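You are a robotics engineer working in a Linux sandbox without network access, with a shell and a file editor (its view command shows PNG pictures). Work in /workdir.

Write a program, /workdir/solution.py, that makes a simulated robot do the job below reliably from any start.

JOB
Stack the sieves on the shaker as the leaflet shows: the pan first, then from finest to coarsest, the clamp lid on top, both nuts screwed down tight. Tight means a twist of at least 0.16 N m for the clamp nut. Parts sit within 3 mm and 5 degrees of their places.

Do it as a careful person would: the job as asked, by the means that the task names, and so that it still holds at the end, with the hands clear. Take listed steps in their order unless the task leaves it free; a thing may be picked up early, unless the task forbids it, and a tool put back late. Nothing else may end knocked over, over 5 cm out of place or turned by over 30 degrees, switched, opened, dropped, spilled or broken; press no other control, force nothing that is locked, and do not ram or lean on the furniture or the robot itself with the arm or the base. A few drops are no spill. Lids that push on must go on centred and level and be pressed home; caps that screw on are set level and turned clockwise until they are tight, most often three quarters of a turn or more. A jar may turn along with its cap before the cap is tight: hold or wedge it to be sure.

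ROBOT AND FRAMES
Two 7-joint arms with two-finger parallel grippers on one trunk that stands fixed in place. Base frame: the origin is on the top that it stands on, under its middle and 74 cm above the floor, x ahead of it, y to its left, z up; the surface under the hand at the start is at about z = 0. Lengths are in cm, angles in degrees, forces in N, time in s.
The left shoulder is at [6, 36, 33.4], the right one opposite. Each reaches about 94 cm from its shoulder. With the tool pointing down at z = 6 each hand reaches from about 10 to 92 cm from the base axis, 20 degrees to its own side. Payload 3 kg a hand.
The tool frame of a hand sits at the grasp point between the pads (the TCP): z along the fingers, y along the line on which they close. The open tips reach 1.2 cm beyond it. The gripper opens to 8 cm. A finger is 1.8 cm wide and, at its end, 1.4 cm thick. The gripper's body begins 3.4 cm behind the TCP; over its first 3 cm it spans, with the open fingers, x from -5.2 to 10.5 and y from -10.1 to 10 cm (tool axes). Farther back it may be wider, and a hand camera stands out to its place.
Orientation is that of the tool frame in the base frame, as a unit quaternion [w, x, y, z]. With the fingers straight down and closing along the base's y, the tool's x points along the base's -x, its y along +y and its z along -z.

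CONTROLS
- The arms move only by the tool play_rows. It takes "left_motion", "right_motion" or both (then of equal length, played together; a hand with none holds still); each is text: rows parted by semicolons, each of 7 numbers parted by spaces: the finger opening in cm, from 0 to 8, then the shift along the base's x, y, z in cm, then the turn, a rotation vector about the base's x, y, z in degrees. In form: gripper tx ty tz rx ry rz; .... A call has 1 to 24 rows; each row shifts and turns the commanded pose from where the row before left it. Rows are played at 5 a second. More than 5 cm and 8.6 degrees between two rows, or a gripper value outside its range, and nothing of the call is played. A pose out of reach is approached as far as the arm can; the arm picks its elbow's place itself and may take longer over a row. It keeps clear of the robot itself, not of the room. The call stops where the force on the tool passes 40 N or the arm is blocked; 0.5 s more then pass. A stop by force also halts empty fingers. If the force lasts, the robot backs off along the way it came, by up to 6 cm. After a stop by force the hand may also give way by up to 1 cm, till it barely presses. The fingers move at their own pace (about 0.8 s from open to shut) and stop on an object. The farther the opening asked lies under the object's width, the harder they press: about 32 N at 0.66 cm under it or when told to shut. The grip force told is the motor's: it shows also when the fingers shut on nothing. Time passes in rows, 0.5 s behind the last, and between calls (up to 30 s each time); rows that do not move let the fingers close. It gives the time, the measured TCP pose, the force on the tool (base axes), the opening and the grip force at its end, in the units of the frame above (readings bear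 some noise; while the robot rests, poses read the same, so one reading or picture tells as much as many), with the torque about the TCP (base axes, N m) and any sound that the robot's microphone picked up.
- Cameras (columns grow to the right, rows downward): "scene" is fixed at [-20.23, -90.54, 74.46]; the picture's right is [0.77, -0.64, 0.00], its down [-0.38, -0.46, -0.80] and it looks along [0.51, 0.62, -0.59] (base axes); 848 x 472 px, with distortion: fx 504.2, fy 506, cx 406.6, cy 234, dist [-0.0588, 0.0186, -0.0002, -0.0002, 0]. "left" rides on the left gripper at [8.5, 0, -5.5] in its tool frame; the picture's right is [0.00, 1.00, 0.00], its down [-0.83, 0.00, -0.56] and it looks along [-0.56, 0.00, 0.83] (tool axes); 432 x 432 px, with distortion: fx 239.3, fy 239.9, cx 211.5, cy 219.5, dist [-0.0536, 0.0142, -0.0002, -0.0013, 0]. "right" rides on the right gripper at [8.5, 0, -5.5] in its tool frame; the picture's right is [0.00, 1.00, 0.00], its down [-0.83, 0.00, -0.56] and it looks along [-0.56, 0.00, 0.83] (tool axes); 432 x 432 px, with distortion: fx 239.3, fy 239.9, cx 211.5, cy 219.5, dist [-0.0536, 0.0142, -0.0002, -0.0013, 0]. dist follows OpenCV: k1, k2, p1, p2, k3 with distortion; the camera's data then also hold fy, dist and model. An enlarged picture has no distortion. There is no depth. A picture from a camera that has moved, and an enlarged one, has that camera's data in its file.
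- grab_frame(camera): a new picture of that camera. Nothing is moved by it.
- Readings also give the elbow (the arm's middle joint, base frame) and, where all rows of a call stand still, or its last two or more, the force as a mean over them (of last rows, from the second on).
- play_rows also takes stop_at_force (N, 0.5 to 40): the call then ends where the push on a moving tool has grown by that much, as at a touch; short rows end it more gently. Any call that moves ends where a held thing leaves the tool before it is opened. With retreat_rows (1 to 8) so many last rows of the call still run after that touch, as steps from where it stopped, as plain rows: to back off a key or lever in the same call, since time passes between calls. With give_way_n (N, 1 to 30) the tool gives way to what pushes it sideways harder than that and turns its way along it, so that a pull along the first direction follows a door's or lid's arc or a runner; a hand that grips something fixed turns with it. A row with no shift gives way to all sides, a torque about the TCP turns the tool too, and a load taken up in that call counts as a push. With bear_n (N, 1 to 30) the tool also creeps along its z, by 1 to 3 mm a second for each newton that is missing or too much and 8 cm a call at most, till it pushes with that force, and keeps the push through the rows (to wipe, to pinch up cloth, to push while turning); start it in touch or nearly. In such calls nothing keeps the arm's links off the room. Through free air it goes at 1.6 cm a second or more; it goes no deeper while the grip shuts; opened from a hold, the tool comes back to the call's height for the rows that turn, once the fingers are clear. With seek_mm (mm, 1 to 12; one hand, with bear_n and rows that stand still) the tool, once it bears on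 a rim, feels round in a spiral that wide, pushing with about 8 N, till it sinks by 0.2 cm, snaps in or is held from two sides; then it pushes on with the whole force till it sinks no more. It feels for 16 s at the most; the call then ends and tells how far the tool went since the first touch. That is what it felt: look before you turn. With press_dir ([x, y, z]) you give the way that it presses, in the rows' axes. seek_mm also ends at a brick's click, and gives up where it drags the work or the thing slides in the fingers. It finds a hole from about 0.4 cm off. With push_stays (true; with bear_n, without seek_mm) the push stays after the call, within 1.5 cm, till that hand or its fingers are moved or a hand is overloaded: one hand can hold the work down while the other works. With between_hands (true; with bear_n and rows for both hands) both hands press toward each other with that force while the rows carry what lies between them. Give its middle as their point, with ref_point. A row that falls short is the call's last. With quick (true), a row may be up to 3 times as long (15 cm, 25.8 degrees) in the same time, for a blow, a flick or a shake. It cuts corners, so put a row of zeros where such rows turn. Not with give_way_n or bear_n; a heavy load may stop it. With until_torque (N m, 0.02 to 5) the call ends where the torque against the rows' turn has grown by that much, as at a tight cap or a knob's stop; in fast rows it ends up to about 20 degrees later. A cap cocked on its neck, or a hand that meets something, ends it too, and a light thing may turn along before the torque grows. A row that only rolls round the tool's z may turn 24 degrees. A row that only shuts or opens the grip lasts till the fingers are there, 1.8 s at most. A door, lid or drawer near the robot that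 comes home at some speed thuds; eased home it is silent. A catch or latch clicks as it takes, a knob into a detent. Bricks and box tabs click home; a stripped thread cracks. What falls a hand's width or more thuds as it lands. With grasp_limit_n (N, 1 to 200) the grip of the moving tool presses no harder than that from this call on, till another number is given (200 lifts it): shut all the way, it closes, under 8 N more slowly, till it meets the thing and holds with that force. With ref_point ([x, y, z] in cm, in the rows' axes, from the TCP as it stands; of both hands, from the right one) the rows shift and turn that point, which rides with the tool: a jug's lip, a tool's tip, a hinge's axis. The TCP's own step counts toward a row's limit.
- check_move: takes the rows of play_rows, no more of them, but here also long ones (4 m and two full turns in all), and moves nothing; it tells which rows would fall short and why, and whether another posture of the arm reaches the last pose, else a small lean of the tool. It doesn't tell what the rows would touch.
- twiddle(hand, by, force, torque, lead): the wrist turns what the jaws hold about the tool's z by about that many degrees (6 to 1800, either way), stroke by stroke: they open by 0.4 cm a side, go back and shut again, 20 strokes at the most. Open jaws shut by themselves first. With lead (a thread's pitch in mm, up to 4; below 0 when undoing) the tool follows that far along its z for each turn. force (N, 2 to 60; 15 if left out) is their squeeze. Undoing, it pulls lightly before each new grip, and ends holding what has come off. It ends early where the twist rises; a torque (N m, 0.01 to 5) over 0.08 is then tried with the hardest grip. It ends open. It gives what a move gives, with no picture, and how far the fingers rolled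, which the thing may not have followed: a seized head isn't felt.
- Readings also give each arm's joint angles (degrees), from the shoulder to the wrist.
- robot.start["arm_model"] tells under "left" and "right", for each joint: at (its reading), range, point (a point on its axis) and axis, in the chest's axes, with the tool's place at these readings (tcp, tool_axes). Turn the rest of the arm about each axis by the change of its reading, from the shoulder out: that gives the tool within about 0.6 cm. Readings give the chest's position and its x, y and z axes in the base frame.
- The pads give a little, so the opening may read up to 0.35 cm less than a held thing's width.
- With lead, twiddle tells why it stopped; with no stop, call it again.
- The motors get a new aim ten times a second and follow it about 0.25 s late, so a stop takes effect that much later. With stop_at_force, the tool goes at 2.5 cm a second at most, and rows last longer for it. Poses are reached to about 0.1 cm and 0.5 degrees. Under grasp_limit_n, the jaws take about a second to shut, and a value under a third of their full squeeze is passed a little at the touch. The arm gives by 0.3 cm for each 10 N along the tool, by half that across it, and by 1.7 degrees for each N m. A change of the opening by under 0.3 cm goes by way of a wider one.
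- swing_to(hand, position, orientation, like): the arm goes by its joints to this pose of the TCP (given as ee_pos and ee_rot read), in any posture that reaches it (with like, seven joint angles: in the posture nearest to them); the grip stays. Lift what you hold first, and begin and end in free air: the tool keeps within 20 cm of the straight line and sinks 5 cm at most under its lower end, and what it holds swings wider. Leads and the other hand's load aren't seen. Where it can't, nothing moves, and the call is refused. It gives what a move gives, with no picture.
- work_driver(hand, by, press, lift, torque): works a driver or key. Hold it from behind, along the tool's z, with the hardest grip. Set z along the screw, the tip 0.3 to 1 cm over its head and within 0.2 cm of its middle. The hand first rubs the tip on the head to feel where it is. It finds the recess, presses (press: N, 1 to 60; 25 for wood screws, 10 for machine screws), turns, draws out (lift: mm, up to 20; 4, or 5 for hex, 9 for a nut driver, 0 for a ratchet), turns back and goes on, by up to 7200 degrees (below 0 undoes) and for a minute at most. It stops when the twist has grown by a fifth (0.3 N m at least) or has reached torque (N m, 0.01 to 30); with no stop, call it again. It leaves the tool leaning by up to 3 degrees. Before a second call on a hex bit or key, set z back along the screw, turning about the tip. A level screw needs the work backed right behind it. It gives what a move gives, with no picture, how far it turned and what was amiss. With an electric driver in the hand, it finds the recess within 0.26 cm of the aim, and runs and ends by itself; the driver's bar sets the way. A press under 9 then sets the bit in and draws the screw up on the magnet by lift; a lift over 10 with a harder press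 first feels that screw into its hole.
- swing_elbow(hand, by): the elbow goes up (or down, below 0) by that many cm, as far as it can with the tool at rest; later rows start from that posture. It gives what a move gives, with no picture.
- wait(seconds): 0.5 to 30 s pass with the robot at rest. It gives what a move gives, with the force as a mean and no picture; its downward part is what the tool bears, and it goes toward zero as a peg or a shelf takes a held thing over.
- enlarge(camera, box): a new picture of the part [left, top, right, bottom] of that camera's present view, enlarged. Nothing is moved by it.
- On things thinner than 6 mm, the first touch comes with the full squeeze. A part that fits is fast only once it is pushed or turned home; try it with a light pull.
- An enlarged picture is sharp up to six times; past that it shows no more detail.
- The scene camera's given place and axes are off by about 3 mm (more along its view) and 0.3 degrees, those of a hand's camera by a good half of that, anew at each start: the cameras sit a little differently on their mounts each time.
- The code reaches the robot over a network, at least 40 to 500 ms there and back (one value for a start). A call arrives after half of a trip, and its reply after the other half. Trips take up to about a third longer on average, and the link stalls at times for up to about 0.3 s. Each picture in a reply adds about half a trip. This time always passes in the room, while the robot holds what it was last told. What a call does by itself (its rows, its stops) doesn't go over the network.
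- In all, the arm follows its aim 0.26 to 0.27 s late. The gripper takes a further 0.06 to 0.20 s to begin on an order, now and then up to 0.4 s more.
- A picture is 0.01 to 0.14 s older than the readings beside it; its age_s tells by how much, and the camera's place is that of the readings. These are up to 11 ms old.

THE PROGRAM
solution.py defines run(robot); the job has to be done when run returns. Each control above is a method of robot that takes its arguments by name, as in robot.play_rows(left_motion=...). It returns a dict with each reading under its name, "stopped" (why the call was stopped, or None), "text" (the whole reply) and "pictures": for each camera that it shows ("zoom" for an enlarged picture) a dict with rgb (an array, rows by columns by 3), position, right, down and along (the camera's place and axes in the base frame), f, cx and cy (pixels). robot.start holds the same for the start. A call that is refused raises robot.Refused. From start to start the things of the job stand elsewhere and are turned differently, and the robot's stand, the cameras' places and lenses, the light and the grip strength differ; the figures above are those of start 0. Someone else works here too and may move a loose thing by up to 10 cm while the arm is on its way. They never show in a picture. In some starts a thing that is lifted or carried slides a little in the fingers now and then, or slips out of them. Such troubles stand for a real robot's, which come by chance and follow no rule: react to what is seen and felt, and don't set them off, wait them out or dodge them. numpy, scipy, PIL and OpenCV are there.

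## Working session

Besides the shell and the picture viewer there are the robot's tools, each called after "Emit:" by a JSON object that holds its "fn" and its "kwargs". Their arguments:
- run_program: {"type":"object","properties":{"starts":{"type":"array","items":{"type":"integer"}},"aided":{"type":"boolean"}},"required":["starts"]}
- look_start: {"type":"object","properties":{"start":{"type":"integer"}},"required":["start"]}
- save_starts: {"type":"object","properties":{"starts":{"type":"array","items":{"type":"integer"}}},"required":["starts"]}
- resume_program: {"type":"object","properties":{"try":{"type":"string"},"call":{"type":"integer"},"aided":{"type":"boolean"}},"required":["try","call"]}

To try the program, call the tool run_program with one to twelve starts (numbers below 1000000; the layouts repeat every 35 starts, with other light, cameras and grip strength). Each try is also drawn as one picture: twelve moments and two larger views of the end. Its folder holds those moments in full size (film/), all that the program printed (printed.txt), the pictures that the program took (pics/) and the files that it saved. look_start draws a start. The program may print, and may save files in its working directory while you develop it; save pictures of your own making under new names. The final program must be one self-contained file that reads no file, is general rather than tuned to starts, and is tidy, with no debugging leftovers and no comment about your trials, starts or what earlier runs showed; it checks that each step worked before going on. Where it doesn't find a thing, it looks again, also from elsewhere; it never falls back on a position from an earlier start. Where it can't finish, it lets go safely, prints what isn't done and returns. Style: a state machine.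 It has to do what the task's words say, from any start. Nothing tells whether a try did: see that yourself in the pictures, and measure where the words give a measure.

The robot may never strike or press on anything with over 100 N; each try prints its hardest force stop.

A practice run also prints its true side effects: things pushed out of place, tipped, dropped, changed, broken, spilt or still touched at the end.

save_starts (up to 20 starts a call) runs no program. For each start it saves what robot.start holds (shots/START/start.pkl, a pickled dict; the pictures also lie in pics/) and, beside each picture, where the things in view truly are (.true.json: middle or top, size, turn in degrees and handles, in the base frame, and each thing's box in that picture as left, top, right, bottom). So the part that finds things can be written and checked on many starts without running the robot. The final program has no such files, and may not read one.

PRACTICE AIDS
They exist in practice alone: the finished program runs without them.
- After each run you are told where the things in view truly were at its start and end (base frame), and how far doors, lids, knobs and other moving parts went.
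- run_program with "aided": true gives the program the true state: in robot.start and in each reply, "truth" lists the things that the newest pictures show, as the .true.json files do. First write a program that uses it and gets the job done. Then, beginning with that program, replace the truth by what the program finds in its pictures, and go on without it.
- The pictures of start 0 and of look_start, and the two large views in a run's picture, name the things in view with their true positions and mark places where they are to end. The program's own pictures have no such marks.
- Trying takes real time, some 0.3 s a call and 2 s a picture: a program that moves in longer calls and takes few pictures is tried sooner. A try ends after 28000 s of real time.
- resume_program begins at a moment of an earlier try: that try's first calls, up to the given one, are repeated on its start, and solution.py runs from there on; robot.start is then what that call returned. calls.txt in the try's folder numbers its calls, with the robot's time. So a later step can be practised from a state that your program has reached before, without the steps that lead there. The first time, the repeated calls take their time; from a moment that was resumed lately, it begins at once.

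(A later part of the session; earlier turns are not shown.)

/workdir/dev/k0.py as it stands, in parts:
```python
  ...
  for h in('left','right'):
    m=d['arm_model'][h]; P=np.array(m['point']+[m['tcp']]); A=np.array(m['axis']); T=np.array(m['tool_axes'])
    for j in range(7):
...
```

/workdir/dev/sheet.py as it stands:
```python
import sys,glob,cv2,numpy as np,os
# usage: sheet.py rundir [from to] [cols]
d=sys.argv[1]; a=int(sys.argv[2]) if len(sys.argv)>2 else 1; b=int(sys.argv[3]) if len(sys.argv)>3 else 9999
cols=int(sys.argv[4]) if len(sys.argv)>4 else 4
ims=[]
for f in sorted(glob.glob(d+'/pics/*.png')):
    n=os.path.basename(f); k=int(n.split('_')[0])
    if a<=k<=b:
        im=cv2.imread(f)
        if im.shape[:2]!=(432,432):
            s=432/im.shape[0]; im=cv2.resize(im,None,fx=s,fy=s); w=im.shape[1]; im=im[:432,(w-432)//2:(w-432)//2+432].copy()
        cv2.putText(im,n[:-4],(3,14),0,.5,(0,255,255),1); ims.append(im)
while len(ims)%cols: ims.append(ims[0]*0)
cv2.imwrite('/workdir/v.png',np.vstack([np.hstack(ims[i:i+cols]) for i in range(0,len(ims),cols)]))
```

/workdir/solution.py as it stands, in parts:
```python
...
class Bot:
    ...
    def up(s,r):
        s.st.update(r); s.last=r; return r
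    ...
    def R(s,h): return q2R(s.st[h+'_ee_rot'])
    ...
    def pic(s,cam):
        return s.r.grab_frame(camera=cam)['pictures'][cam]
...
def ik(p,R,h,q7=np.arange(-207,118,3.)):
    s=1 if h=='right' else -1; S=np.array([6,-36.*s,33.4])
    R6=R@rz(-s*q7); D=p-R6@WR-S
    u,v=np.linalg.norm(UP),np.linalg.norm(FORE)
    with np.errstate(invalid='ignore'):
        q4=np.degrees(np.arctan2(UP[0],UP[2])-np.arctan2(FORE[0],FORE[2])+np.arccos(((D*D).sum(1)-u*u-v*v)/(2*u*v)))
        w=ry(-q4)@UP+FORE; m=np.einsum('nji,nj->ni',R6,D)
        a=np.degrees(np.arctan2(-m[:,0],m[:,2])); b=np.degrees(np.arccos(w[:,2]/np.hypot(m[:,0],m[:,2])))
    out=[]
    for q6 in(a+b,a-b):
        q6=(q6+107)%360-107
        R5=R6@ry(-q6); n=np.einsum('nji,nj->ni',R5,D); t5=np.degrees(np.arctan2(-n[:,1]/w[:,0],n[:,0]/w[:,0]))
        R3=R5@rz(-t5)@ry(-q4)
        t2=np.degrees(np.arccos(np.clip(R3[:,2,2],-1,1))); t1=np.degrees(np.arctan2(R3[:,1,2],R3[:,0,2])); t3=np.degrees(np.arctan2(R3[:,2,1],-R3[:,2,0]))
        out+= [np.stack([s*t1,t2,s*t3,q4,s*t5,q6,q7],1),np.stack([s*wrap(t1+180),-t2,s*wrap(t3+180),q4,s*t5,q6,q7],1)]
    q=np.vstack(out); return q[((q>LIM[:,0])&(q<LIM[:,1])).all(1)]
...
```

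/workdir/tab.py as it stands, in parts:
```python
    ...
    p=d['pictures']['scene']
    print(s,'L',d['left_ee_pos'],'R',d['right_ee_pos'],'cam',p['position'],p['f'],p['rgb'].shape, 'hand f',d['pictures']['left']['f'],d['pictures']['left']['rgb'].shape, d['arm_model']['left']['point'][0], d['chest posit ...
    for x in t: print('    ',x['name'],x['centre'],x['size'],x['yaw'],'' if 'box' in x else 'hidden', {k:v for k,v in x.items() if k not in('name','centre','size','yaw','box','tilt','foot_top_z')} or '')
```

```bash
cd /workdir; for d in $(ls -d runs/* | tail -2); do head -12 $d/printed.txt; done
```

```text
[-114.1   13.1   72.3  154.3  149.3  -24.9  -53.7] 0.39
dq [ 5.9 -3.1 -5.2 -0.3 -9.6  5.5  7.4] tilt [0.1 3.8 7.5] z [11.  10.8 10.8]  dt 1.0 err [ 1.6 -0.2 -1.7 -0.1  0.9  0.1 -0.8]
dq [-7.5  3.3  6.9  0.4  8.7 -5.6 -6.6] tilt [7.5 3.7 0.1] z [10.8 10.8 11. ]  dt 1.0 err [ 0.6 -0.1 -0.5  0.   0.   0.1  0.2]
dq [ 11.3  -6.  -10.   -0.5 -19.1  10.9  14.6] tilt [ 0.1  7.6 14.4] z [11.  10.8 11.4]  dt 1.3 err [ 2.  -0.5 -2.3 -0.4  2.   0.3 -2.3]
dq [-13.9   6.6  12.8   0.9  17.1 -11.3 -12.5] tilt [14.6  7.5  0.1] z [11.4 10.8 11. ]  dt 1.2 err [ 0.2 -0.5 -0.3  0.   0.7  0.1 -0.8]
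dq [ 17.6  -8.7 -15.4  -0.8 -29.4  16.4  23.1] tilt [ 0.1 11.2 20.3] z [11.1 11.1 12.6]  dt 1.5 err [ 0.6 -0.1 -0.4 -0.  -0.  -0.1  0.1]
dq [-18.4   9.3  16.1   0.8  28.7 -16.4 -22.4] tilt [20.4 11.1  0.1] z [12.6 11.  11. ]  dt 1.6 err [-0.7  0.1  0.9  0.1 -0.3 -0.1  0.4]
dq [ 25.5 -12.9 -22.7  -1.2 -39.5  23.1  30.5] tilt [ 0.1 14.9 26. ] z [11.1 11.4 14.6]  REFUSED it found no way ther
dq [ 50.2 -25.6 -44.6  -2.2 -79.3  46.1  61.4] tilt [ 0.1 25.9 33.3] z [11.1 14.6 24. ]  REFUSED it found no way ther
dq [  99.8  -51.2  -88.2   -4.4 -159.    92.   123.3] tilt [ 0.1 33.1  0.4] z [11.1 23.9 35.3]  REFUSED it found no way ther
dq [  0.7 -10.1  -0.9  -0.1   0.3   0.1  -0.4] tilt [0.1 4.9 9.9] z [11.1 12.1 13.3]  dt 1.4 err [-1.9  0.3  2.2  0.  -0.9 -0.4  0.9]
dq [ 1.9  9.7 -2.2  0.   0.9  0.4 -0.9] tilt [10.1  5.   0.1] z [13.4 12.2 11. ]  dt 1.1 err [-0.7  0.3  0.9  0.1 -0.5 -0.2  0.5]
[-108.5   10.8   66.1  153.6  154.6  -24.1  -59.2] 2.96
dq [ 5.6 -2.9 -4.9 -0.2 -9.9  5.5  7.8] tilt [0.2 4.3 8.2] z [11.1 11.  11.1]  dt 1.1 err [ 0.3  0.  -0.7 -0.3  1.  -0.1 -1.5]
dq [-5.9  2.9  5.6  0.5  8.9 -5.4 -6.3] tilt [8.1 4.2 0.2] z [11.1 11.  11.1]  dt 1.0 err [-0.2  0.   0.   0.   0.4  0.  -0.5]
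dq [ 11.4  -5.9  -9.7  -0.4 -20.2  10.9  16. ] tilt [ 0.1  8.2 15.5] z [11.1 11.1 11.9]  dt 1.3 err [ 1.8  0.2 -2.  -0.3  0.7 -0.  -0.8]
dq [-13.    5.7  11.7   0.7  19.1 -10.9 -14.7] tilt [15.4  8.1  0.2] z [11.8 11.  11.1]  dt 1.3 err [ 1.  -0.4 -1.1  0.   0.6  0.2 -0.9]
dq [ 15.8  -8.4 -13.5  -0.6 -30.2  16.2  24.2] tilt [ 0.4 12.1 21.8] z [11.1 11.4 13.3]  dt 1.4 err [ 2.3  0.6 -3.  -1.2  3.9 -0.6 -5. ]
dq [-19.1   8.2  17.6   1.8  25.7 -15.8 -18.3] tilt [21.7 11.5  0.2] z [13.3 11.4 11.1]  dt 1.5 err [ 2.6 -0.9 -2.7 -0.2  1.8  0.2 -1.7]
dq [ 20.8 -11.3 -17.6  -0.7 -43.   22.6  34. ] tilt [ 0.5 16.3 27.8] z [11.1 12.1 15.6]  dt 1.8 err [-2.1 -0.1  2.4  0.4 -2.4 -0.1  2.9]
dq [-21.3  12.3  17.9   0.5  43.6 -22.7 -35.2] tilt [27.5 16.2  0.2] z [15.6 12.  11.1]  dt 1.8 err [-1.7  0.2  1.9  0.2 -0.8  0.1  0.9]
dq [ 48.5 -24.6 -42.5  -2.  -81.5  45.4  63.7] tilt [ 0.3 27.7 35.8] z [11.1 15.5 25.3]  dt 2.7 err [-0.9 -0.2  0.8  0.  -0.2  0.5  0.3]
dq [-45.9  24.6  39.8   1.8  82.5 -46.  -64.9] tilt [35.7 28.   0.2] z [25.4 15.6 11.1]  dt 2.7 err [ 0.  -0.5  0.1  0.1  0.6  0.2 -0.4]
dq [  93.5  -48.3  -81.2   -3.7 -165.2   90.9  129.6] tilt [ 0.4 36.   0.4] z [11.2 25.5 35.3]  dt 4.7 err [-1.1  0.2  0.9  0.   0.7 -0.1 -1. ]
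```

```bash
cd /workdir; mkdir -p src; cat > src/p1_base.py <<'E'
"""Stack the pan and the sieves on the shaker, fit the clamp lid and screw both nuts tight.

The program is a state machine (class Job).  It finds the things with the hand cameras by
fitting edge models to the pictures, plans the arms' ways in joint space, and checks every
step by touch and by sight.  Lengths are in cm, angles in degrees, the frame is the base's.
"""
import itertools
from dataclasses import dataclass, field

import cv2
import numpy as np
from scipy.optimize import minimize
from scipy.sparse.csgraph import dijkstra
from scipy.spatial.transform import Rotation

# ---------------------------------------------------------------- the things' dimensions
# Each thing's frame has its origin in the middle of its underside, with z up.
SIEVE_R, SIEVE_INNER_R, SIEVE_H = 5.3, 4.97, 3.8     # the pan is shaped like a sieve
SKIRT_R, SKIRT_H = 4.8, 0.8                          # the part that nests in the one below
BAND_Z = (1.35, 3.25)                                # the coloured band round a sieve
DECK_HALF, DECK_Z = (6.45, 10.45), 4.6               # the shaker; its rods lie on its y axis
HOUSING_HALF, HOUSING_Z = (8.4, 11.4), 3.9
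RING_R, RING_Z = (4.95, 5.8), 5.4
ROD_Y, ROD_R, ROD_Z = 8.85, 0.4, 23.3
LID_DISC_Z, BAR_Z, BAR_HALF = 1.1, 1.9, 1.4          # the lid; its bar lies on its x axis
HOLE_R, KNOB_HALF, KNOB_Z = 0.55, (2.4, 1.1), 4.2
NUT_R, NUT_LOBE, NUT_H, NUT_BORE_R = 1.76, 0.22, 2.0, 0.44
LEAFLET_HALF, LEAFLET_TOP, LEAFLET_DEPTH = 21.0, (15.3, 26.5), 19.3

X, Y, Z = np.eye(3)
DOWN = np.diag([-1.0, 1.0, -1.0])                    # the tool with its fingers straight down


# ---------------------------------------------------------------- frames
def _turns(degrees, i, j):
    a = np.radians(np.asarray(degrees, float))
    m = np.broadcast_to(np.eye(3), a.shape + (3, 3)).copy()
    m[..., i, i] = m[..., j, j] = np.cos(a)
    m[..., j, i], m[..., i, j] = np.sin(a), -np.sin(a)
    return m


def rot_y(degrees):
    return _turns(degrees, 2, 0)


def rot_z(degrees):
    return _turns(degrees, 0, 1)


def rot(vector):
    return Rotation.from_rotvec(vector, degrees=True).as_matrix()


def rot_vector(matrix):
    return Rotation.from_matrix(matrix).as_rotvec(degrees=True)


def wrap(degrees, period=360):
    return (degrees + period / 2) % period - period / 2


def norm(v):
    return np.linalg.norm(v, axis=-1)


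def unit(v):
    return v / np.maximum(norm(v), 1e-9)[..., None]


@dataclass
class Pose:
    p: np.ndarray
    r: np.ndarray

    @staticmethod
    def upright(x, y, z=0.0, yaw=0.0):
        return Pose(np.array([x, y, z], float), rot_z(yaw))

    def __mul__(self, other):
        return Pose(self.p + self.r @ other.p, self.r @ other.r)

    def __call__(self, points):
        return np.asarray(points, float) @ self.r.T + self.p

    def inverse(self):
        return Pose(-self.p @ self.r, self.r.T)

    def raised(self, height):
        return Pose(self.p + height * Z, self.r)

    def nudged(self, step):
        """Shifted by step[:3] and turned by step[3:], both along its own axes."""
        return self * Pose(np.asarray(step[:3], float), rot(step[3:]))

    @property
    def yaw(self):
        return np.degrees(np.arctan2(self.r[1, 0], self.r[0, 0]))

    @property
    def tilt(self):
        return np.degrees(np.arccos(min(1.0, abs(self.r[2, 2]))))


class Trouble(Exception):
    """A step did not work; the state machine decides what to do about it."""


E
cat > src/p2_arm.py <<'E'
# ---------------------------------------------------------------- arms and what is in their way
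class Obstacles:
    """Upright cylinders and boxes on the table, and a limit to the right of the work."""

    def __init__(self, right_limit):
        self.right_limit = right_limit
        self.cylinders, self.boxes = [], []

    def cylinder(self, centre, radius, top):
        self.cylinders.append([centre[0], centre[1], radius, top])

    def box(self, pose, half):
        self.boxes.append((pose, np.array(half, float)))

    def distance(self, points):
        d = np.minimum(points[..., 2] + 1.0, points[..., 1] - self.right_limit)
        for x, y, radius, top in self.cylinders:
            side = np.hypot(points[..., 0] - x, points[..., 1] - y) - radius
            d = np.minimum(d, np.hypot(np.maximum(side, 0), np.maximum(points[..., 2] - top, 0)))
        for pose, half in self.boxes:
            d = np.minimum(d, norm(np.maximum(np.abs((points - pose.p) @ pose.r) - half, 0)))
        return d


class Arm:
    """Kinematics and shape of one arm.  The left one is the mirror image of the right one."""

    UPPER, FORE, WRIST = np.array([[8.25, 0, 31.6], [-8.25, 0, 38.4], [-8.8, 0, 20.7]])
    PARKED = np.array([0.0, -30, 0, 60, 0, 150, 0])
    # Balls (x, y, z, radius) that cover the links, each in the frame of its link.
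    UPPER_BALLS = [[2, 0, 24, 6.5], [8.25, 4, 31.6, 7], [8.25, -4, 31.6, 7]]
    FORE_BALLS = [[0, 0, -32, 6.5], [0, 0, -25, 6], [0, 5, -18, 5], [0, 8, -12, 4.3],
                  [0, 8.5, -6, 4.5], [0, 8.5, 0, 5.2], [0, 4, 0, 5.4], [0, 0, 0, 5.2]]
    WRIST_BALLS = [[-4.4, 0, 0, 5]] + [[-8.8, 0, z, 4.7] for z in (-3.5, 0, 3.5, 7)]
    HAND_BALLS = ([[x, y, z, 2.1] for y in np.linspace(-8.4, 8.4, 8)
                   for x, z in ((0, -5.3), (-1.2, -8.2), (1.2, -8.2))]
                  + [[0, -6.4, -12.5, 2.6], [-3.5, 0, -5.6, 2.3], [-3.5, 0, -7.5, 2.3],
                     [8.9, 0, -6.2, 2.2], [5.5, 0, -8, 1.5]])

    def __init__(self, name, start):
        model = start["arm_model"][name]
        self.name = name
        self.side = 1 if name == "right" else -1
        self.shoulder = np.add(model["point"][1], start["chest position"])
        self.low, self.high = np.array(model["range"], float).T

    def frames(self, q):
        """Origins and axes of upper arm, forearm, wrist and tool, for postures q (..., 7)."""
        q = np.moveaxis(np.asarray(q, float), -1, 0)
        upper = rot_z(self.side * q[0]) @ rot_y(q[1]) @ rot_z(self.side * q[2])
        bent = upper @ rot_y(q[3])
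        fore = bent @ rot_z(self.side * q[4])
        wrist = fore @ rot_y(q[5])
        centre = self.shoulder + upper @ self.UPPER + bent @ self.FORE
        return [(np.broadcast_to(self.shoulder, centre.shape), upper), (centre, fore),
                (centre, wrist), (centre + wrist @ self.WRIST, wrist @ rot_z(self.side * q[6]))]

    def tool(self, q):
        return Pose(*self.frames(q)[3])

    def margin(self, q):
        return np.minimum(q - self.low, self.high - q).min(-1)

    def postures(self, pose):
        """All postures that put the tool at the pose, for closely spaced angles of joint 7."""
        q7 = np.arange(self.low[6] + 3, self.high[6] - 2, 3.0)
        wrist = pose.r @ rot_z(-self.side * q7)
        reach = pose.p - wrist @ self.WRIST - self.shoulder
        a, b = norm(self.UPPER), norm(self.FORE)
        kink = np.arctan2(*self.UPPER[::2]) - np.arctan2(*self.FORE[::2])
        found = []
        with np.errstate(invalid="ignore", divide="ignore"):
            q4 = np.degrees(kink + np.arccos((norm(reach) ** 2 - a * a - b * b) / (2 * a * b)))
            w = rot_y(-q4) @ self.UPPER + self.FORE
            m = np.einsum("nji,nj->ni", wrist, reach)
            spread = np.arccos(w[:, 2] / np.hypot(m[:, 0], m[:, 2]))
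            for sign in (1, -1):
                q6 = wrap(np.degrees(np.arctan2(-m[:, 0], m[:, 2]) + sign * spread) - 70) + 70
                fore = wrist @ rot_y(-q6)
                n = np.einsum("nji,nj->ni", fore, reach)
                q5 = np.degrees(np.arctan2(-n[:, 1] / w[:, 0], n[:, 0] / w[:, 0]))
                upper = fore @ rot_z(-q5) @ rot_y(-q4)
                q1 = np.degrees(np.arctan2(upper[:, 1, 2], upper[:, 0, 2]))
                q2 = np.degrees(np.arccos(upper[:, 2, 2].clip(-1, 1)))
                q3 = np.degrees(np.arctan2(upper[:, 2, 1], -upper[:, 2, 0]))
                for turn, lean in ((0, q2), (180, -q2)):
                    found.append(np.stack([self.side * wrap(q1 + turn), lean,
                                           self.side * wrap(q3 + turn), q4,
                                           self.side * q5, q6, q7], 1))
            q = np.vstack(found)
            return q[self.margin(q) > 2]

    def strain(self, q):
        """How far postures are from an easy one: elbow up, nothing twisted or near its end."""
        elbow = self.frames(q)[0][1] @ self.UPPER
        return (0.12 * np.maximum(0, 16 - self.margin(q)) + 0.006 * np.abs(q[..., 2])
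                + 0.008 * np.abs(q[..., 4]) + 0.1 * np.maximum(0, 22 - elbow[..., 2])
                + 0.06 * np.maximum(0, 62 - q[..., 3]))

    def nearest(self, pose, q):
        """The posture at the pose into which posture q goes over, or None."""
        options = self.postures(pose)
        if not len(options):
            return None
        change = np.abs(options - q)
        change[:, 0] = change[:, 2] = np.abs((options - q)[:, [0, 2]].sum(1))
        best = np.argmin(0.02 * norm(change) + 0.003 * norm(options - q) + self.strain(options))
        return options[best] if change[best].max() < 70 else None

    def clearance(self, q, obstacles, extra=()):
        """Least gap between arm and obstacles; extra holds more balls, in the tool's frame."""
        mirror = [1, self.side, 1, 1]
        links = [np.multiply(balls, mirror) for balls in
                 (self.UPPER_BALLS, self.FORE_BALLS, self.WRIST_BALLS, self.HAND_BALLS)]
        links[3] = np.vstack([links[3], np.reshape(extra, (-1, 4))])
        centres = np.concatenate([p[..., None, :] + balls[:, :3] @ np.swapaxes(r, -1, -2)
                                  for (p, r), balls in zip(self.frames(q), links)], -2)
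        radii = np.concatenate([balls[:, 3] for balls in links])
        gap = obstacles.distance(centres)
        own = centres[..., len(links[0]) + 2:, :] - self.shoulder
        column = np.hypot(np.hypot(own[..., 0], own[..., 1]), np.maximum(own[..., 2], 0)) - 7.5
        gap[..., len(links[0]) + 2:] = np.minimum(gap[..., len(links[0]) + 2:], column)
        return (gap - radii).min(-1)

    def best_posture(self, pose, obstacles, extra=(), gap=1.5):
        """The easiest posture at the pose that keeps the gap, and its strain; or None, inf."""
        q = self.postures(pose)
        if len(q):
            strain = self.strain(q)
            order = np.argsort(strain)[:24]
            room = self.clearance(q[order], obstacles, extra)
            cost = np.where(room > gap, strain[order] + 0.4 * np.maximum(0, 4 - room), np.inf)
            if np.isfinite(cost.min()):
                return q[order[cost.argmin()]], cost.min()
        return None, np.inf

    def waypoints(self, start, goal):
        """Postures by way of which the arm may go from start to goal."""
        vias = [start, goal]
        for q in (start, goal):
            pose = self.tool(q)
            vias += [self.nearest(pose.raised(h), q) for h in (6, 13, 20, 27)]
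            vias += [q + [0, lean, 0, bend, 0, 0, 0]
                     for lean, bend in ((0, -18), (0, -36), (-15, 0), (-15, -25))]
        for q1, (q2, q4), share in itertools.product(
                range(-40, 90, 20), ((-20, 160), (10, 135), (-35, 142), (-5, 122), (-15, 110)),
                (0.2, 0.8)):
            vias.append([q1, q2, 0, q4, 0, 180 - q2 - q4, start[6] + share * (goal - start)[6]])
        return np.array(vias[:2] + [q for q in vias[2:]
                                    if q is not None and self.margin(np.array(q)) > 3])

    def route(self, start, goal, obstacles, extra=(), max_tilt=180):
        """Postures from start to goal with clear straight lines in joint space between them."""
        vias = self.waypoints(start, goal)
        room = self.clearance(vias, obstacles, extra)
        keep = (room > 2.5) | (np.arange(len(vias)) < 2)
        vias, room = vias[keep], room[keep]
        lengths = norm((vias[:, None] - vias) * [1, 1.3, 0.7, 1, 0.5, 0.5, 0.3]) + 10
        checked = set()
        for _ in range(400):
            total, before = dijkstra(lengths, indices=0, return_predecessors=True)
            if not np.isfinite(total[1]):
                break
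            path = [1]
            while path[0] != 0:
                path.insert(0, before[path[0]])
            for i, j in zip(path, path[1:]):
                if (i, j) in checked:
                    continue
                q = np.linspace(vias[i], vias[j], 3 + int(np.abs(vias[i] - vias[j]).max() / 1.5))
                tilt = np.degrees(np.arccos(-self.frames(q)[3][1][:, 2, 2].clip(-1, 1)))
                needed = min(2.5, min(room[i], room[j]) - 0.2)
                if tilt.max() > max_tilt or self.clearance(q, obstacles, extra).min() < needed:
                    lengths[i, j] = lengths[j, i] = 0
                    break
                checked.add((i, j))
            else:
                return vias[path]
        return None

    def legs(self, start, goal, bend):
        """A line in joint space, cut so that the tool strays little from a plain move."""
        for count in range(1, 16):
            stops = np.linspace(start, goal, 2 * count + 1)
            p, r = self.frames(stops)[3]
            turn = rot_vector(r[2::2] @ np.swapaxes(r[:-1:2], 1, 2))
            stray = rot_vector(rot(turn / 2) @ r[:-1:2] @ np.swapaxes(r[1::2], 1, 2))
            if norm(stray).max() < bend and norm(p[1::2] - (p[2::2] + p[:-1:2]) / 2).max() < 5:
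                break
        return stops[2::2]


E
cat > dev/survey_collect.py <<'E'
CAMT=Pose(np.array([8.5,0,-5.5]),np.array([[0,1,0],[-.8264,0,-.5631],[-.5631,0,.8264]]).T)
def run(robot):
    st=dict(robot.start)
    arms={h:Arm(h,robot.start) for h in('left','right')}
    ob=Obstacles(-68); ob.box(Pose.upright(55,0,0),[35,50,26.5])
    def swing(h,goal):
        a=arms[h]; q0=np.array(st[h+'_joint angles'])
        path=a.route(q0,goal,ob)
        if path is None: print('no route',h,goal); return False
        for u,v in zip(path,path[1:]):
            for q in a.legs(u,v,12):
                t=a.tool(q); x,y,z,w=Rotation.from_matrix(t.r).as_quat()
                try: r=robot.swing_to(hand=h,position=t.p.tolist(),orientation=[w,x,y,z],like=q.tolist())
                except robot.Refused as e: print('refused',h,q,e); return False
                st.update(r)
                if r['stopped']: print(r['stopped'])
        return True
    def view(h,c,R):
        pose=Pose(np.array(c,float)-R@CAMT.p,R)
        q,cost=arms[h].best_posture(pose,ob)
        if q is None: print('no posture',h,c); return False
        return swing(h,q)
    def zoom(h,pic,P,rad):
        v=np.array([pic['right'],pic['down'],pic['along']])@(np.array(P)-pic['position'])
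        x,y=v[:2]/v[2]; k=1-.0536*(x*x+y*y)+.0142*(x*x+y*y)**2; u,w=pic['f']*x*k+pic['cx'],pic['fy']*y*k+pic['cy']; s=max(36,pic['f']*rad/v[2])
        if min(u,w)<s or u>432-s or w>300: return
        robot.enlarge(camera=h,box=[int(u-s),int(w-s),int(u+s),int(w+s)])
    done=set()
    swing('right',Arm.PARKED)
    for h,ys in(('left',(12,42)),('right',(-12,-40))):
        for y in ys:
            if view(h,[43,y,55],rot_y(30)@DOWN):
                r=robot.grab_frame(camera=h); pic=r['pictures'][h]
                for t in r['truth']:
                    k=(t['name'],tuple(t['centre']))
                    if t['name']!='leaflet' and k not in done and abs(t['centre'][1]-y)<(16 if abs(y)<20 else 30):
                        done.add(k); zoom(h,pic,np.add(t['centre'],[0,0,1]),t['size'][0]*.65)
                print(h,y,st['clock'],[(t['name'],t['centre'],t['yaw']) for t in r['truth']])
        swing(h,Arm.PARKED)
E
cat src/p1_base.py src/p2_arm.py dev/survey_collect.py > solution.py
```

```text
(no output)
```

Emit:
{"fn": "run_program", "kwargs": {"starts": [0,1,2], "aided": true}}

```text
start 0: the program ran to its end; ended at 22 s after 23 calls; force stops 0; side effects: none; picture: runs/012_start0/film.png
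truly, at the start (base frame, cm): sieve pan middle [19.5, -21.3, 1.9], turned -130.0 degrees; finest sieve middle [28.7, 24.0, 1.9], turned 113.0 degrees; fine sieve middle [43.4, -34.3, 1.9], turned 100.0 degrees; coarsest sieve middle [18.7, -54.2, 1.9], turned 140.0 degrees; clamp lid middle [50.0, 15.2, 2.1], turned 68.0 degrees; clamp nut middle [46.3, -61.1, 1.0], turned 87.0 degrees; clamp nut middle [45.3, -46.8, 1.0], turned -25.0 degrees; leaflet middle [63.5, -23.4, 13.3], turned -94.0 degrees
truly, at the end (base frame, cm): sieve pan middle [19.5, -21.3, 1.9], turned -130.0 degrees; finest sieve middle [28.7, 24.0, 1.9], turned 113.0 degrees; fine sieve middle [43.4, -34.3, 1.9], turned 100.0 degrees; coarse sieve middle [18.6, -1.5, 1.9], turned 116.0 degrees; coarsest sieve middle [18.7, -54.2, 1.9], turned 140.0 degrees; clamp lid middle [50.0, 15.2, 2.1], turned 68.0 degrees; clamp nut middle [46.3, -61.1, 1.0], turned 87.0 degrees; clamp nut middle [45.3, -46.8, 1.0], turned -25.0 degrees
left 12 5.3 [('sieve pan', [19.5, -21.3, 1.9], -130.0), ('finest sieve', [28.7, 24.0, 1.9], 113.0), ('fine sieve', [43.4, -34.3, 1.9], 100.0), ('coarse sieve', [18.6, -1.5, 1.9], 116.0), ('coarsest sieve', [18.7, -54.2, 1.9], 140.0), ('clamp lid', [50.0, 15.2, 2.1], 68.0), ('clamp nut', [46.3, -61.1, 1.0], 87.0), ('clamp nut', [45.3, -46.8, 1.0], -25.0)]
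left 42 8.0 [('sieve pan', [19.5, -21.3, 1.9], -130.0), ('finest sieve', [28.7, 24.0, 1.9], 113.0), ('fine sieve', [43.4, -34.3, 1.9], 100.0), ('coarse sieve', [18.6, -1.5, 1.9], 116.0), ('coarsest sieve', [18.7, -54.2, 1.9], 140.0), ('clamp lid', [50.0, 15.2, 2.1], 68.0), ('clamp nut', [46.3, -61.1, 1.0], 87.0), ('clamp nut', [45.3, -46.8, 1.0], -25.0)]
right -12 14.4 [('sieve pan', [19.5, -21.3, 1.9], -130.0), ('finest sieve', [28.7, 24.0, 1.9], 113.0), ('fine sieve', [43.4, -34.3, 1.9], 100.0), ('coarse sieve', [18.6, -1.5, 1.9], 116.0), ('coarsest sieve', [18.7, -54.2, 1.9], 140.0), ('clamp lid', [50.0, 15.2, 2.1], 68.0), ('clamp nut', [46.3, -61.1, 1.0], 87.0), ('clamp nut', [45.3, -46.8, 1.0], -25.0), ('leaflet', [63.5, -23.4, 13.3], -94.0)]
right -40 17.5 [('sieve pan', [19.5, -21.3, 1.9], -130.0), ('finest sieve', [28.7, 24.0, 1.9], 113.0), ('fine sieve', [43.4, -34.3, 1.9], 100.0), ('coarse sieve', [18.6, -1.5, 1.9], 116.0), ('coarsest sieve', [18.7, -54.2, 1.9], 140.0), ('clamp lid', [50.0, 15.2, 2.1], 68.0), ('clamp nut', [46.3, -61.1, 1.0], 87.0), ('clamp nut', [45.3, -46.8, 1.0], -25.0), ('leaflet', [63.5, -23.4, 13.3], -94.0)]

start 1: the program ran to its end; ended at 23 s after 23 calls; force stops 0; side effects: none; picture: runs/012_start1/film.png
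truly, at the start (base frame, cm): sieve pan middle [22.6, -5.8, 1.9], turned -95.0 degrees; finest sieve middle [18.5, 51.1, 1.9], turned -80.0 degrees; fine sieve middle [37.6, -12.4, 1.9], turned -55.0 degrees; coarse sieve middle [18.4, 23.3, 1.9], turned -46.0 degrees; coarsest sieve middle [20.9, -24.9, 1.9], turned 92.0 degrees; clamp lid middle [36.5, 47.0, 2.1], turned -90.0 degrees; clamp nut middle [47.6, 1.3, 1.0], turned -125.0 degrees; clamp nut middle [51.3, -26.2, 1.0], turned 109.0 degrees; leaflet middle [67.1, 14.3, 13.3], turned -91.0 degrees
truly, at the end (base frame, cm): sieve pan middle [22.6, -5.8, 1.9], turned -95.0 degrees; finest sieve middle [18.5, 51.1, 1.9], turned -80.0 degrees; fine sieve middle [37.6, -12.4, 1.9], turned -55.0 degrees; coarse sieve middle [18.4, 23.3, 1.9], turned -46.0 degrees; coarsest sieve middle [20.9, -24.9, 1.9], turned 92.0 degrees; clamp lid middle [36.5, 47.0, 2.1], turned -90.0 degrees; clamp nut middle [47.6, 1.3, 1.0], turned -125.0 degrees; clamp nut middle [51.3, -26.2, 1.0], turned 109.0 degrees
left 12 5.7 [('sieve pan', [22.6, -5.8, 1.9], -95.0), ('finest sieve', [18.5, 51.1, 1.9], -80.0), ('fine sieve', [37.6, -12.4, 1.9], -55.0), ('coarse sieve', [18.4, 23.3, 1.9], -46.0), ('coarsest sieve', [20.9, -24.9, 1.9], 92.0), ('clamp lid', [36.5, 47.0, 2.1], -90.0), ('clamp nut', [47.6, 1.3, 1.0], -125.0), ('clamp nut', [51.3, -26.2, 1.0], 109.0), ('leaflet', [67.1, 14.3, 13.3], -91.0)]
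left 42 8.8 [('sieve pan', [22.6, -5.8, 1.9], -95.0), ('finest sieve', [18.5, 51.1, 1.9], -80.0), ('fine sieve', [37.6, -12.4, 1.9], -55.0), ('coarse sieve', [18.4, 23.3, 1.9], -46.0), ('coarsest sieve', [20.9, -24.9, 1.9], 92.0), ('clamp lid', [36.5, 47.0, 2.1], -90.0), ('clamp nut', [47.6, 1.3, 1.0], -125.0), ('clamp nut', [51.3, -26.2, 1.0], 109.0)]
right -12 15.6 [('sieve pan', [22.6, -5.8, 1.9], -95.0), ('finest sieve', [18.5, 51.1, 1.9], -80.0), ('fine sieve', [37.6, -12.4, 1.9], -55.0), ('coarse sieve', [18.4, 23.3, 1.9], -46.0), ('coarsest sieve', [20.9, -24.9, 1.9], 92.0), ('clamp lid', [36.5, 47.0, 2.1], -90.0), ('clamp nut', [47.6, 1.3, 1.0], -125.0), ('clamp nut', [51.3, -26.2, 1.0], 109.0)]
right -40 18.9 [('sieve pan', [22.6, -5.8, 1.9], -95.0), ('finest sieve', [18.5, 51.1, 1.9], -80.0), ('fine sieve', [37.6, -12.4, 1.9], -55.0), ('coarse sieve', [18.4, 23.3, 1.9], -46.0), ('coarsest sieve', [20.9, -24.9, 1.9], 92.0), ('clamp lid', [36.5, 47.0, 2.1], -90.0), ('clamp nut', [47.6, 1.3, 1.0], -125.0), ('clamp nut', [51.3, -26.2, 1.0], 109.0)]

start 2: the program ran to its end; ended at 23 s after 23 calls; force stops 0; side effects: none; picture: runs/012_start2/film.png
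truly, at the start (base frame, cm): sieve pan middle [32.3, -12.9, 1.9], turned 56.0 degrees; finest sieve middle [19.9, 41.9, 1.9], turned 110.0 degrees; fine sieve middle [47.4, -20.5, 1.9], turned 82.0 degrees; coarse sieve middle [14.9, 22.3, 1.9], turned -95.0 degrees; coarsest sieve middle [27.3, -37.7, 1.9], turned 162.0 degrees; clamp lid middle [44.8, 26.0, 2.1], turned -58.0 degrees; clamp nut middle [38.7, -38.9, 1.0], turned 44.0 degrees; clamp nut middle [45.8, -3.1, 1.0], turned 170.0 degrees; leaflet middle [66.9, 5.0, 13.3], turned -90.0 degrees
truly, at the end (base frame, cm): sieve pan middle [32.3, -12.9, 1.9], turned 56.0 degrees; finest sieve middle [19.9, 41.9, 1.9], turned 110.0 degrees; fine sieve middle [47.4, -20.5, 1.9], turned 82.0 degrees; coarse sieve middle [14.9, 22.3, 1.9], turned -95.0 degrees; coarsest sieve middle [27.3, -37.7, 1.9], turned 162.0 degrees; clamp lid middle [44.8, 26.0, 2.1], turned -58.0 degrees; clamp nut middle [38.7, -38.9, 1.0], turned 44.0 degrees; clamp nut middle [45.8, -3.1, 1.0], turned 170.0 degrees
left 12 6.1 [('sieve pan', [32.3, -12.9, 1.9], 56.0), ('finest sieve', [19.9, 41.9, 1.9], 110.0), ('fine sieve', [47.4, -20.5, 1.9], 82.0), ('coarse sieve', [14.9, 22.3, 1.9], -95.0), ('coarsest sieve', [27.3, -37.7, 1.9], 162.0), ('clamp lid', [44.8, 26.0, 2.1], -58.0), ('clamp nut', [38.7, -38.9, 1.0], 44.0), ('clamp nut', [45.8, -3.1, 1.0], 170.0), ('leaflet', [66.9, 5.0, 13.3], -90.0)]
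left 42 9.2 [('sieve pan', [32.3, -12.9, 1.9], 56.0), ('finest sieve', [19.9, 41.9, 1.9], 110.0), ('fine sieve', [47.4, -20.5, 1.9], 82.0), ('coarse sieve', [14.9, 22.3, 1.9], -95.0), ('coarsest sieve', [27.3, -37.7, 1.9], 162.0), ('clamp lid', [44.8, 26.0, 2.1], -58.0), ('clamp nut', [38.7, -38.9, 1.0], 44.0), ('clamp nut', [45.8, -3.1, 1.0], 170.0)]
right -12 15.9 [('sieve pan', [32.3, -12.9, 1.9], 56.0), ('finest sieve', [19.9, 41.9, 1.9], 110.0), ('fine sieve', [47.4, -20.5, 1.9], 82.0), ('coarse sieve', [14.9, 22.3, 1.9], -95.0), ('coarsest sieve', [27.3, -37.7, 1.9], 162.0), ('clamp lid', [44.8, 26.0, 2.1], -58.0), ('clamp nut', [38.7, -38.9, 1.0], 44.0), ('clamp nut', [45.8, -3.1, 1.0], 170.0)]
right -40 19.3 [('sieve pan', [32.3, -12.9, 1.9], 56.0), ('finest sieve', [19.9, 41.9, 1.9], 110.0), ('fine sieve', [47.4, -20.5, 1.9], 82.0), ('coarse sieve', [14.9, 22.3, 1.9], -95.0), ('coarsest sieve', [27.3, -37.7, 1.9], 162.0), ('clamp lid', [44.8, 26.0, 2.1], -58.0), ('clamp nut', [38.7, -38.9, 1.0], 44.0), ('clamp nut', [45.8, -3.1, 1.0], 170.0)]
```

```bash
cd /workdir; for d in $(ls -d runs/* | tail -3); do cut -c1-100 $d/printed.txt; done; python3 dev/sheet.py $(ls -d runs/* | tail -3|head -1) 1 999 4
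```

```text
left 12 5.3 [('sieve pan', [19.5, -21.3, 1.9], -130.0), ('finest sieve', [28.7, 24.0, 1.9], 113.0), 
left 42 8.0 [('sieve pan', [19.5, -21.3, 1.9], -130.0), ('finest sieve', [28.7, 24.0, 1.9], 113.0), 
right -12 14.4 [('sieve pan', [19.5, -21.3, 1.9], -130.0), ('finest sieve', [28.7, 24.0, 1.9], 113.0
right -40 17.5 [('sieve pan', [19.5, -21.3, 1.9], -130.0), ('finest sieve', [28.7, 24.0, 1.9], 113.0
left 12 5.7 [('sieve pan', [22.6, -5.8, 1.9], -95.0), ('finest sieve', [18.5, 51.1, 1.9], -80.0), ('
left 42 8.8 [('sieve pan', [22.6, -5.8, 1.9], -95.0), ('finest sieve', [18.5, 51.1, 1.9], -80.0), ('
right -12 15.6 [('sieve pan', [22.6, -5.8, 1.9], -95.0), ('finest sieve', [18.5, 51.1, 1.9], -80.0),
right -40 18.9 [('sieve pan', [22.6, -5.8, 1.9], -95.0), ('finest sieve', [18.5, 51.1, 1.9], -80.0),
left 12 6.1 [('sieve pan', [32.3, -12.9, 1.9], 56.0), ('finest sieve', [19.9, 41.9, 1.9], 110.0), ('
left 42 9.2 [('sieve pan', [32.3, -12.9, 1.9], 56.0), ('finest sieve', [19.9, 41.9, 1.9], 110.0), ('
right -12 15.9 [('sieve pan', [32.3, -12.9, 1.9], 56.0), ('finest sieve', [19.9, 41.9, 1.9], 110.0),
right -40 19.3 [('sieve pan', [32.3, -12.9, 1.9], 56.0), ('finest sieve', [19.9, 41.9, 1.9], 110.0),
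```

View /workdir/v.png

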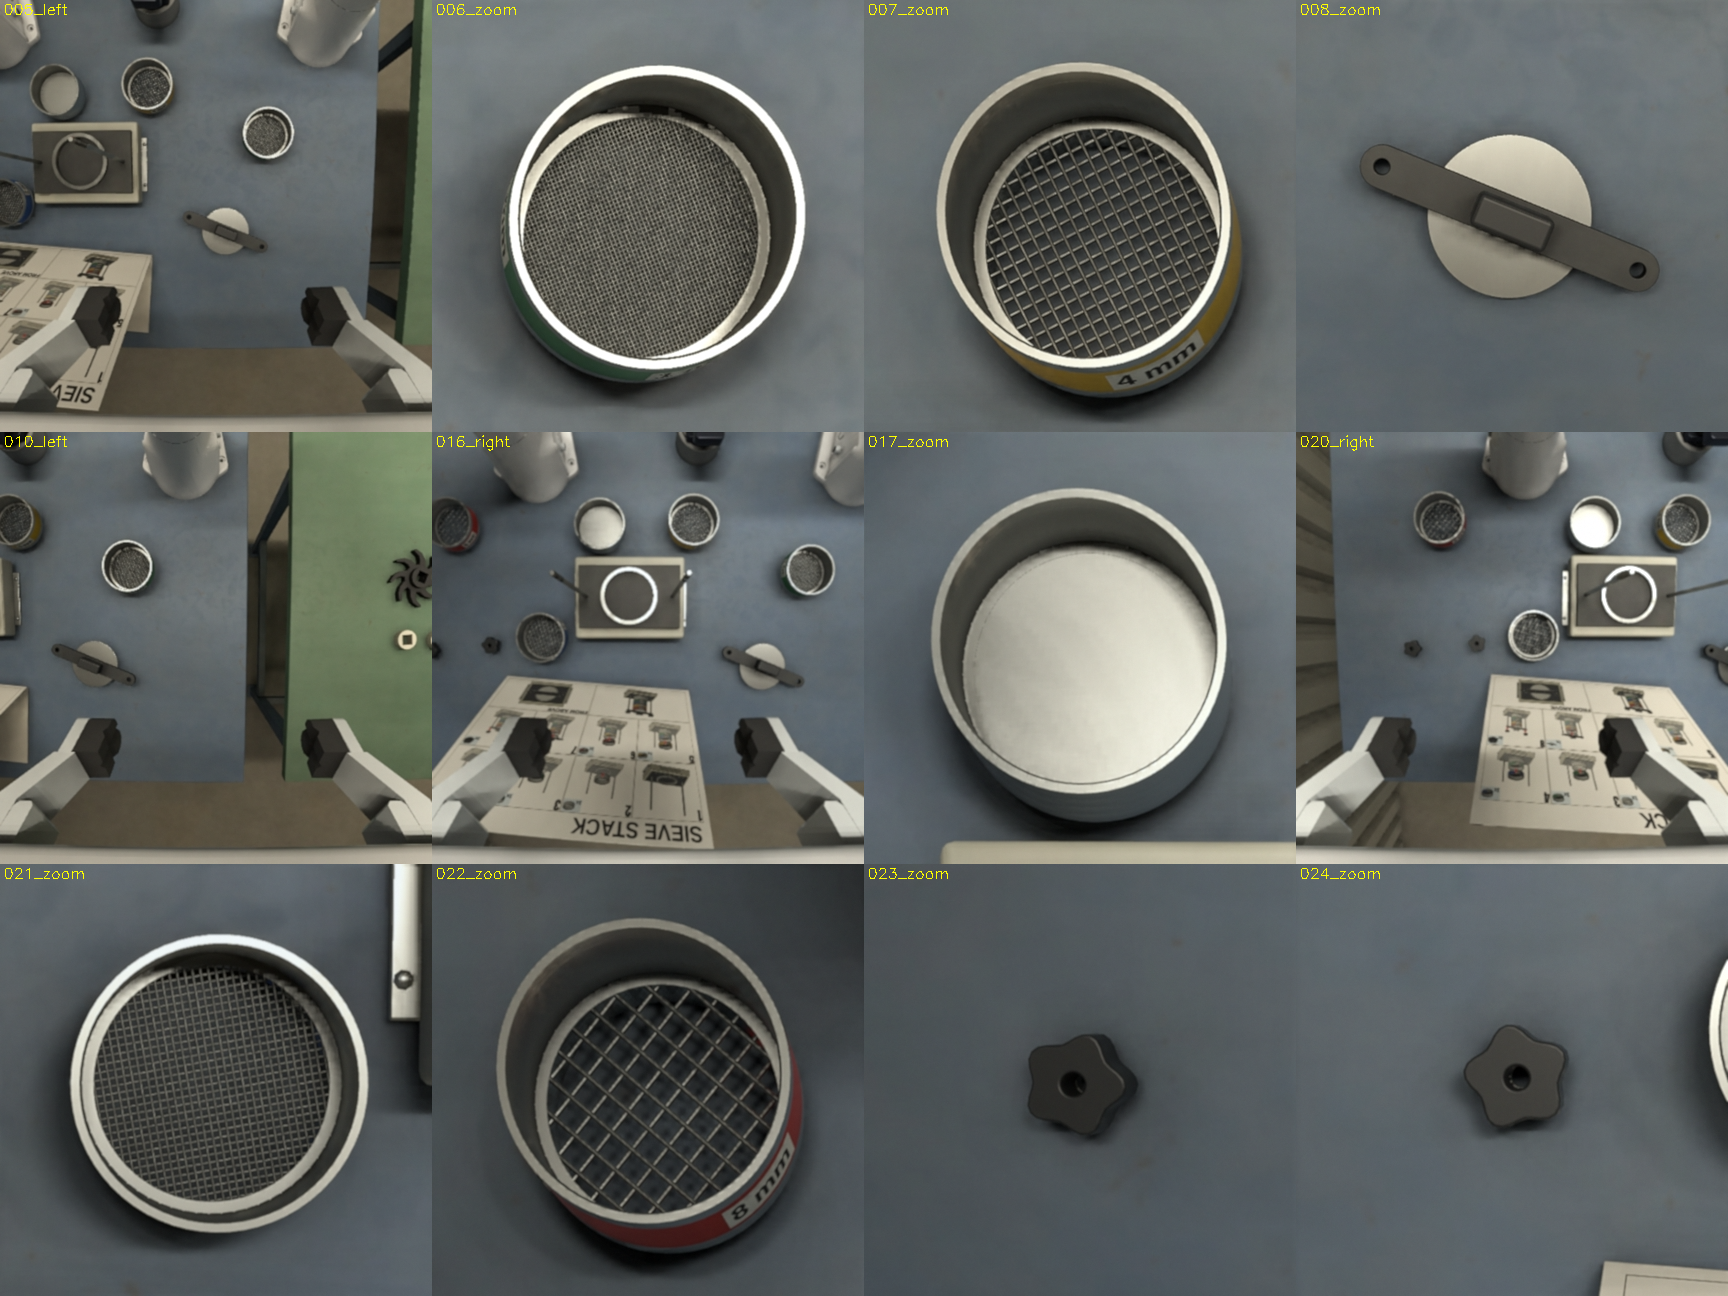

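```bash
cd /workdir; python3 - <<'E'
s=open('dev/survey_collect.py').read()
s=s.replace("print(h,y,st['clock'],[(t['name'],t['centre'],t['yaw']) for t in r['truth']])","T.append(r['truth'])")
s=s.replace("    done=set()\n","    done=set(); T=[robot.start['truth']]\n")
s+="    import json; json.dump(T,open('truth.json','w'))\n"
open('dev/survey_collect.py','w').write(s)
E
cat src/p1_base.py src/p2_arm.py dev/survey_collect.py > solution.py
```

```text
(no output)
```

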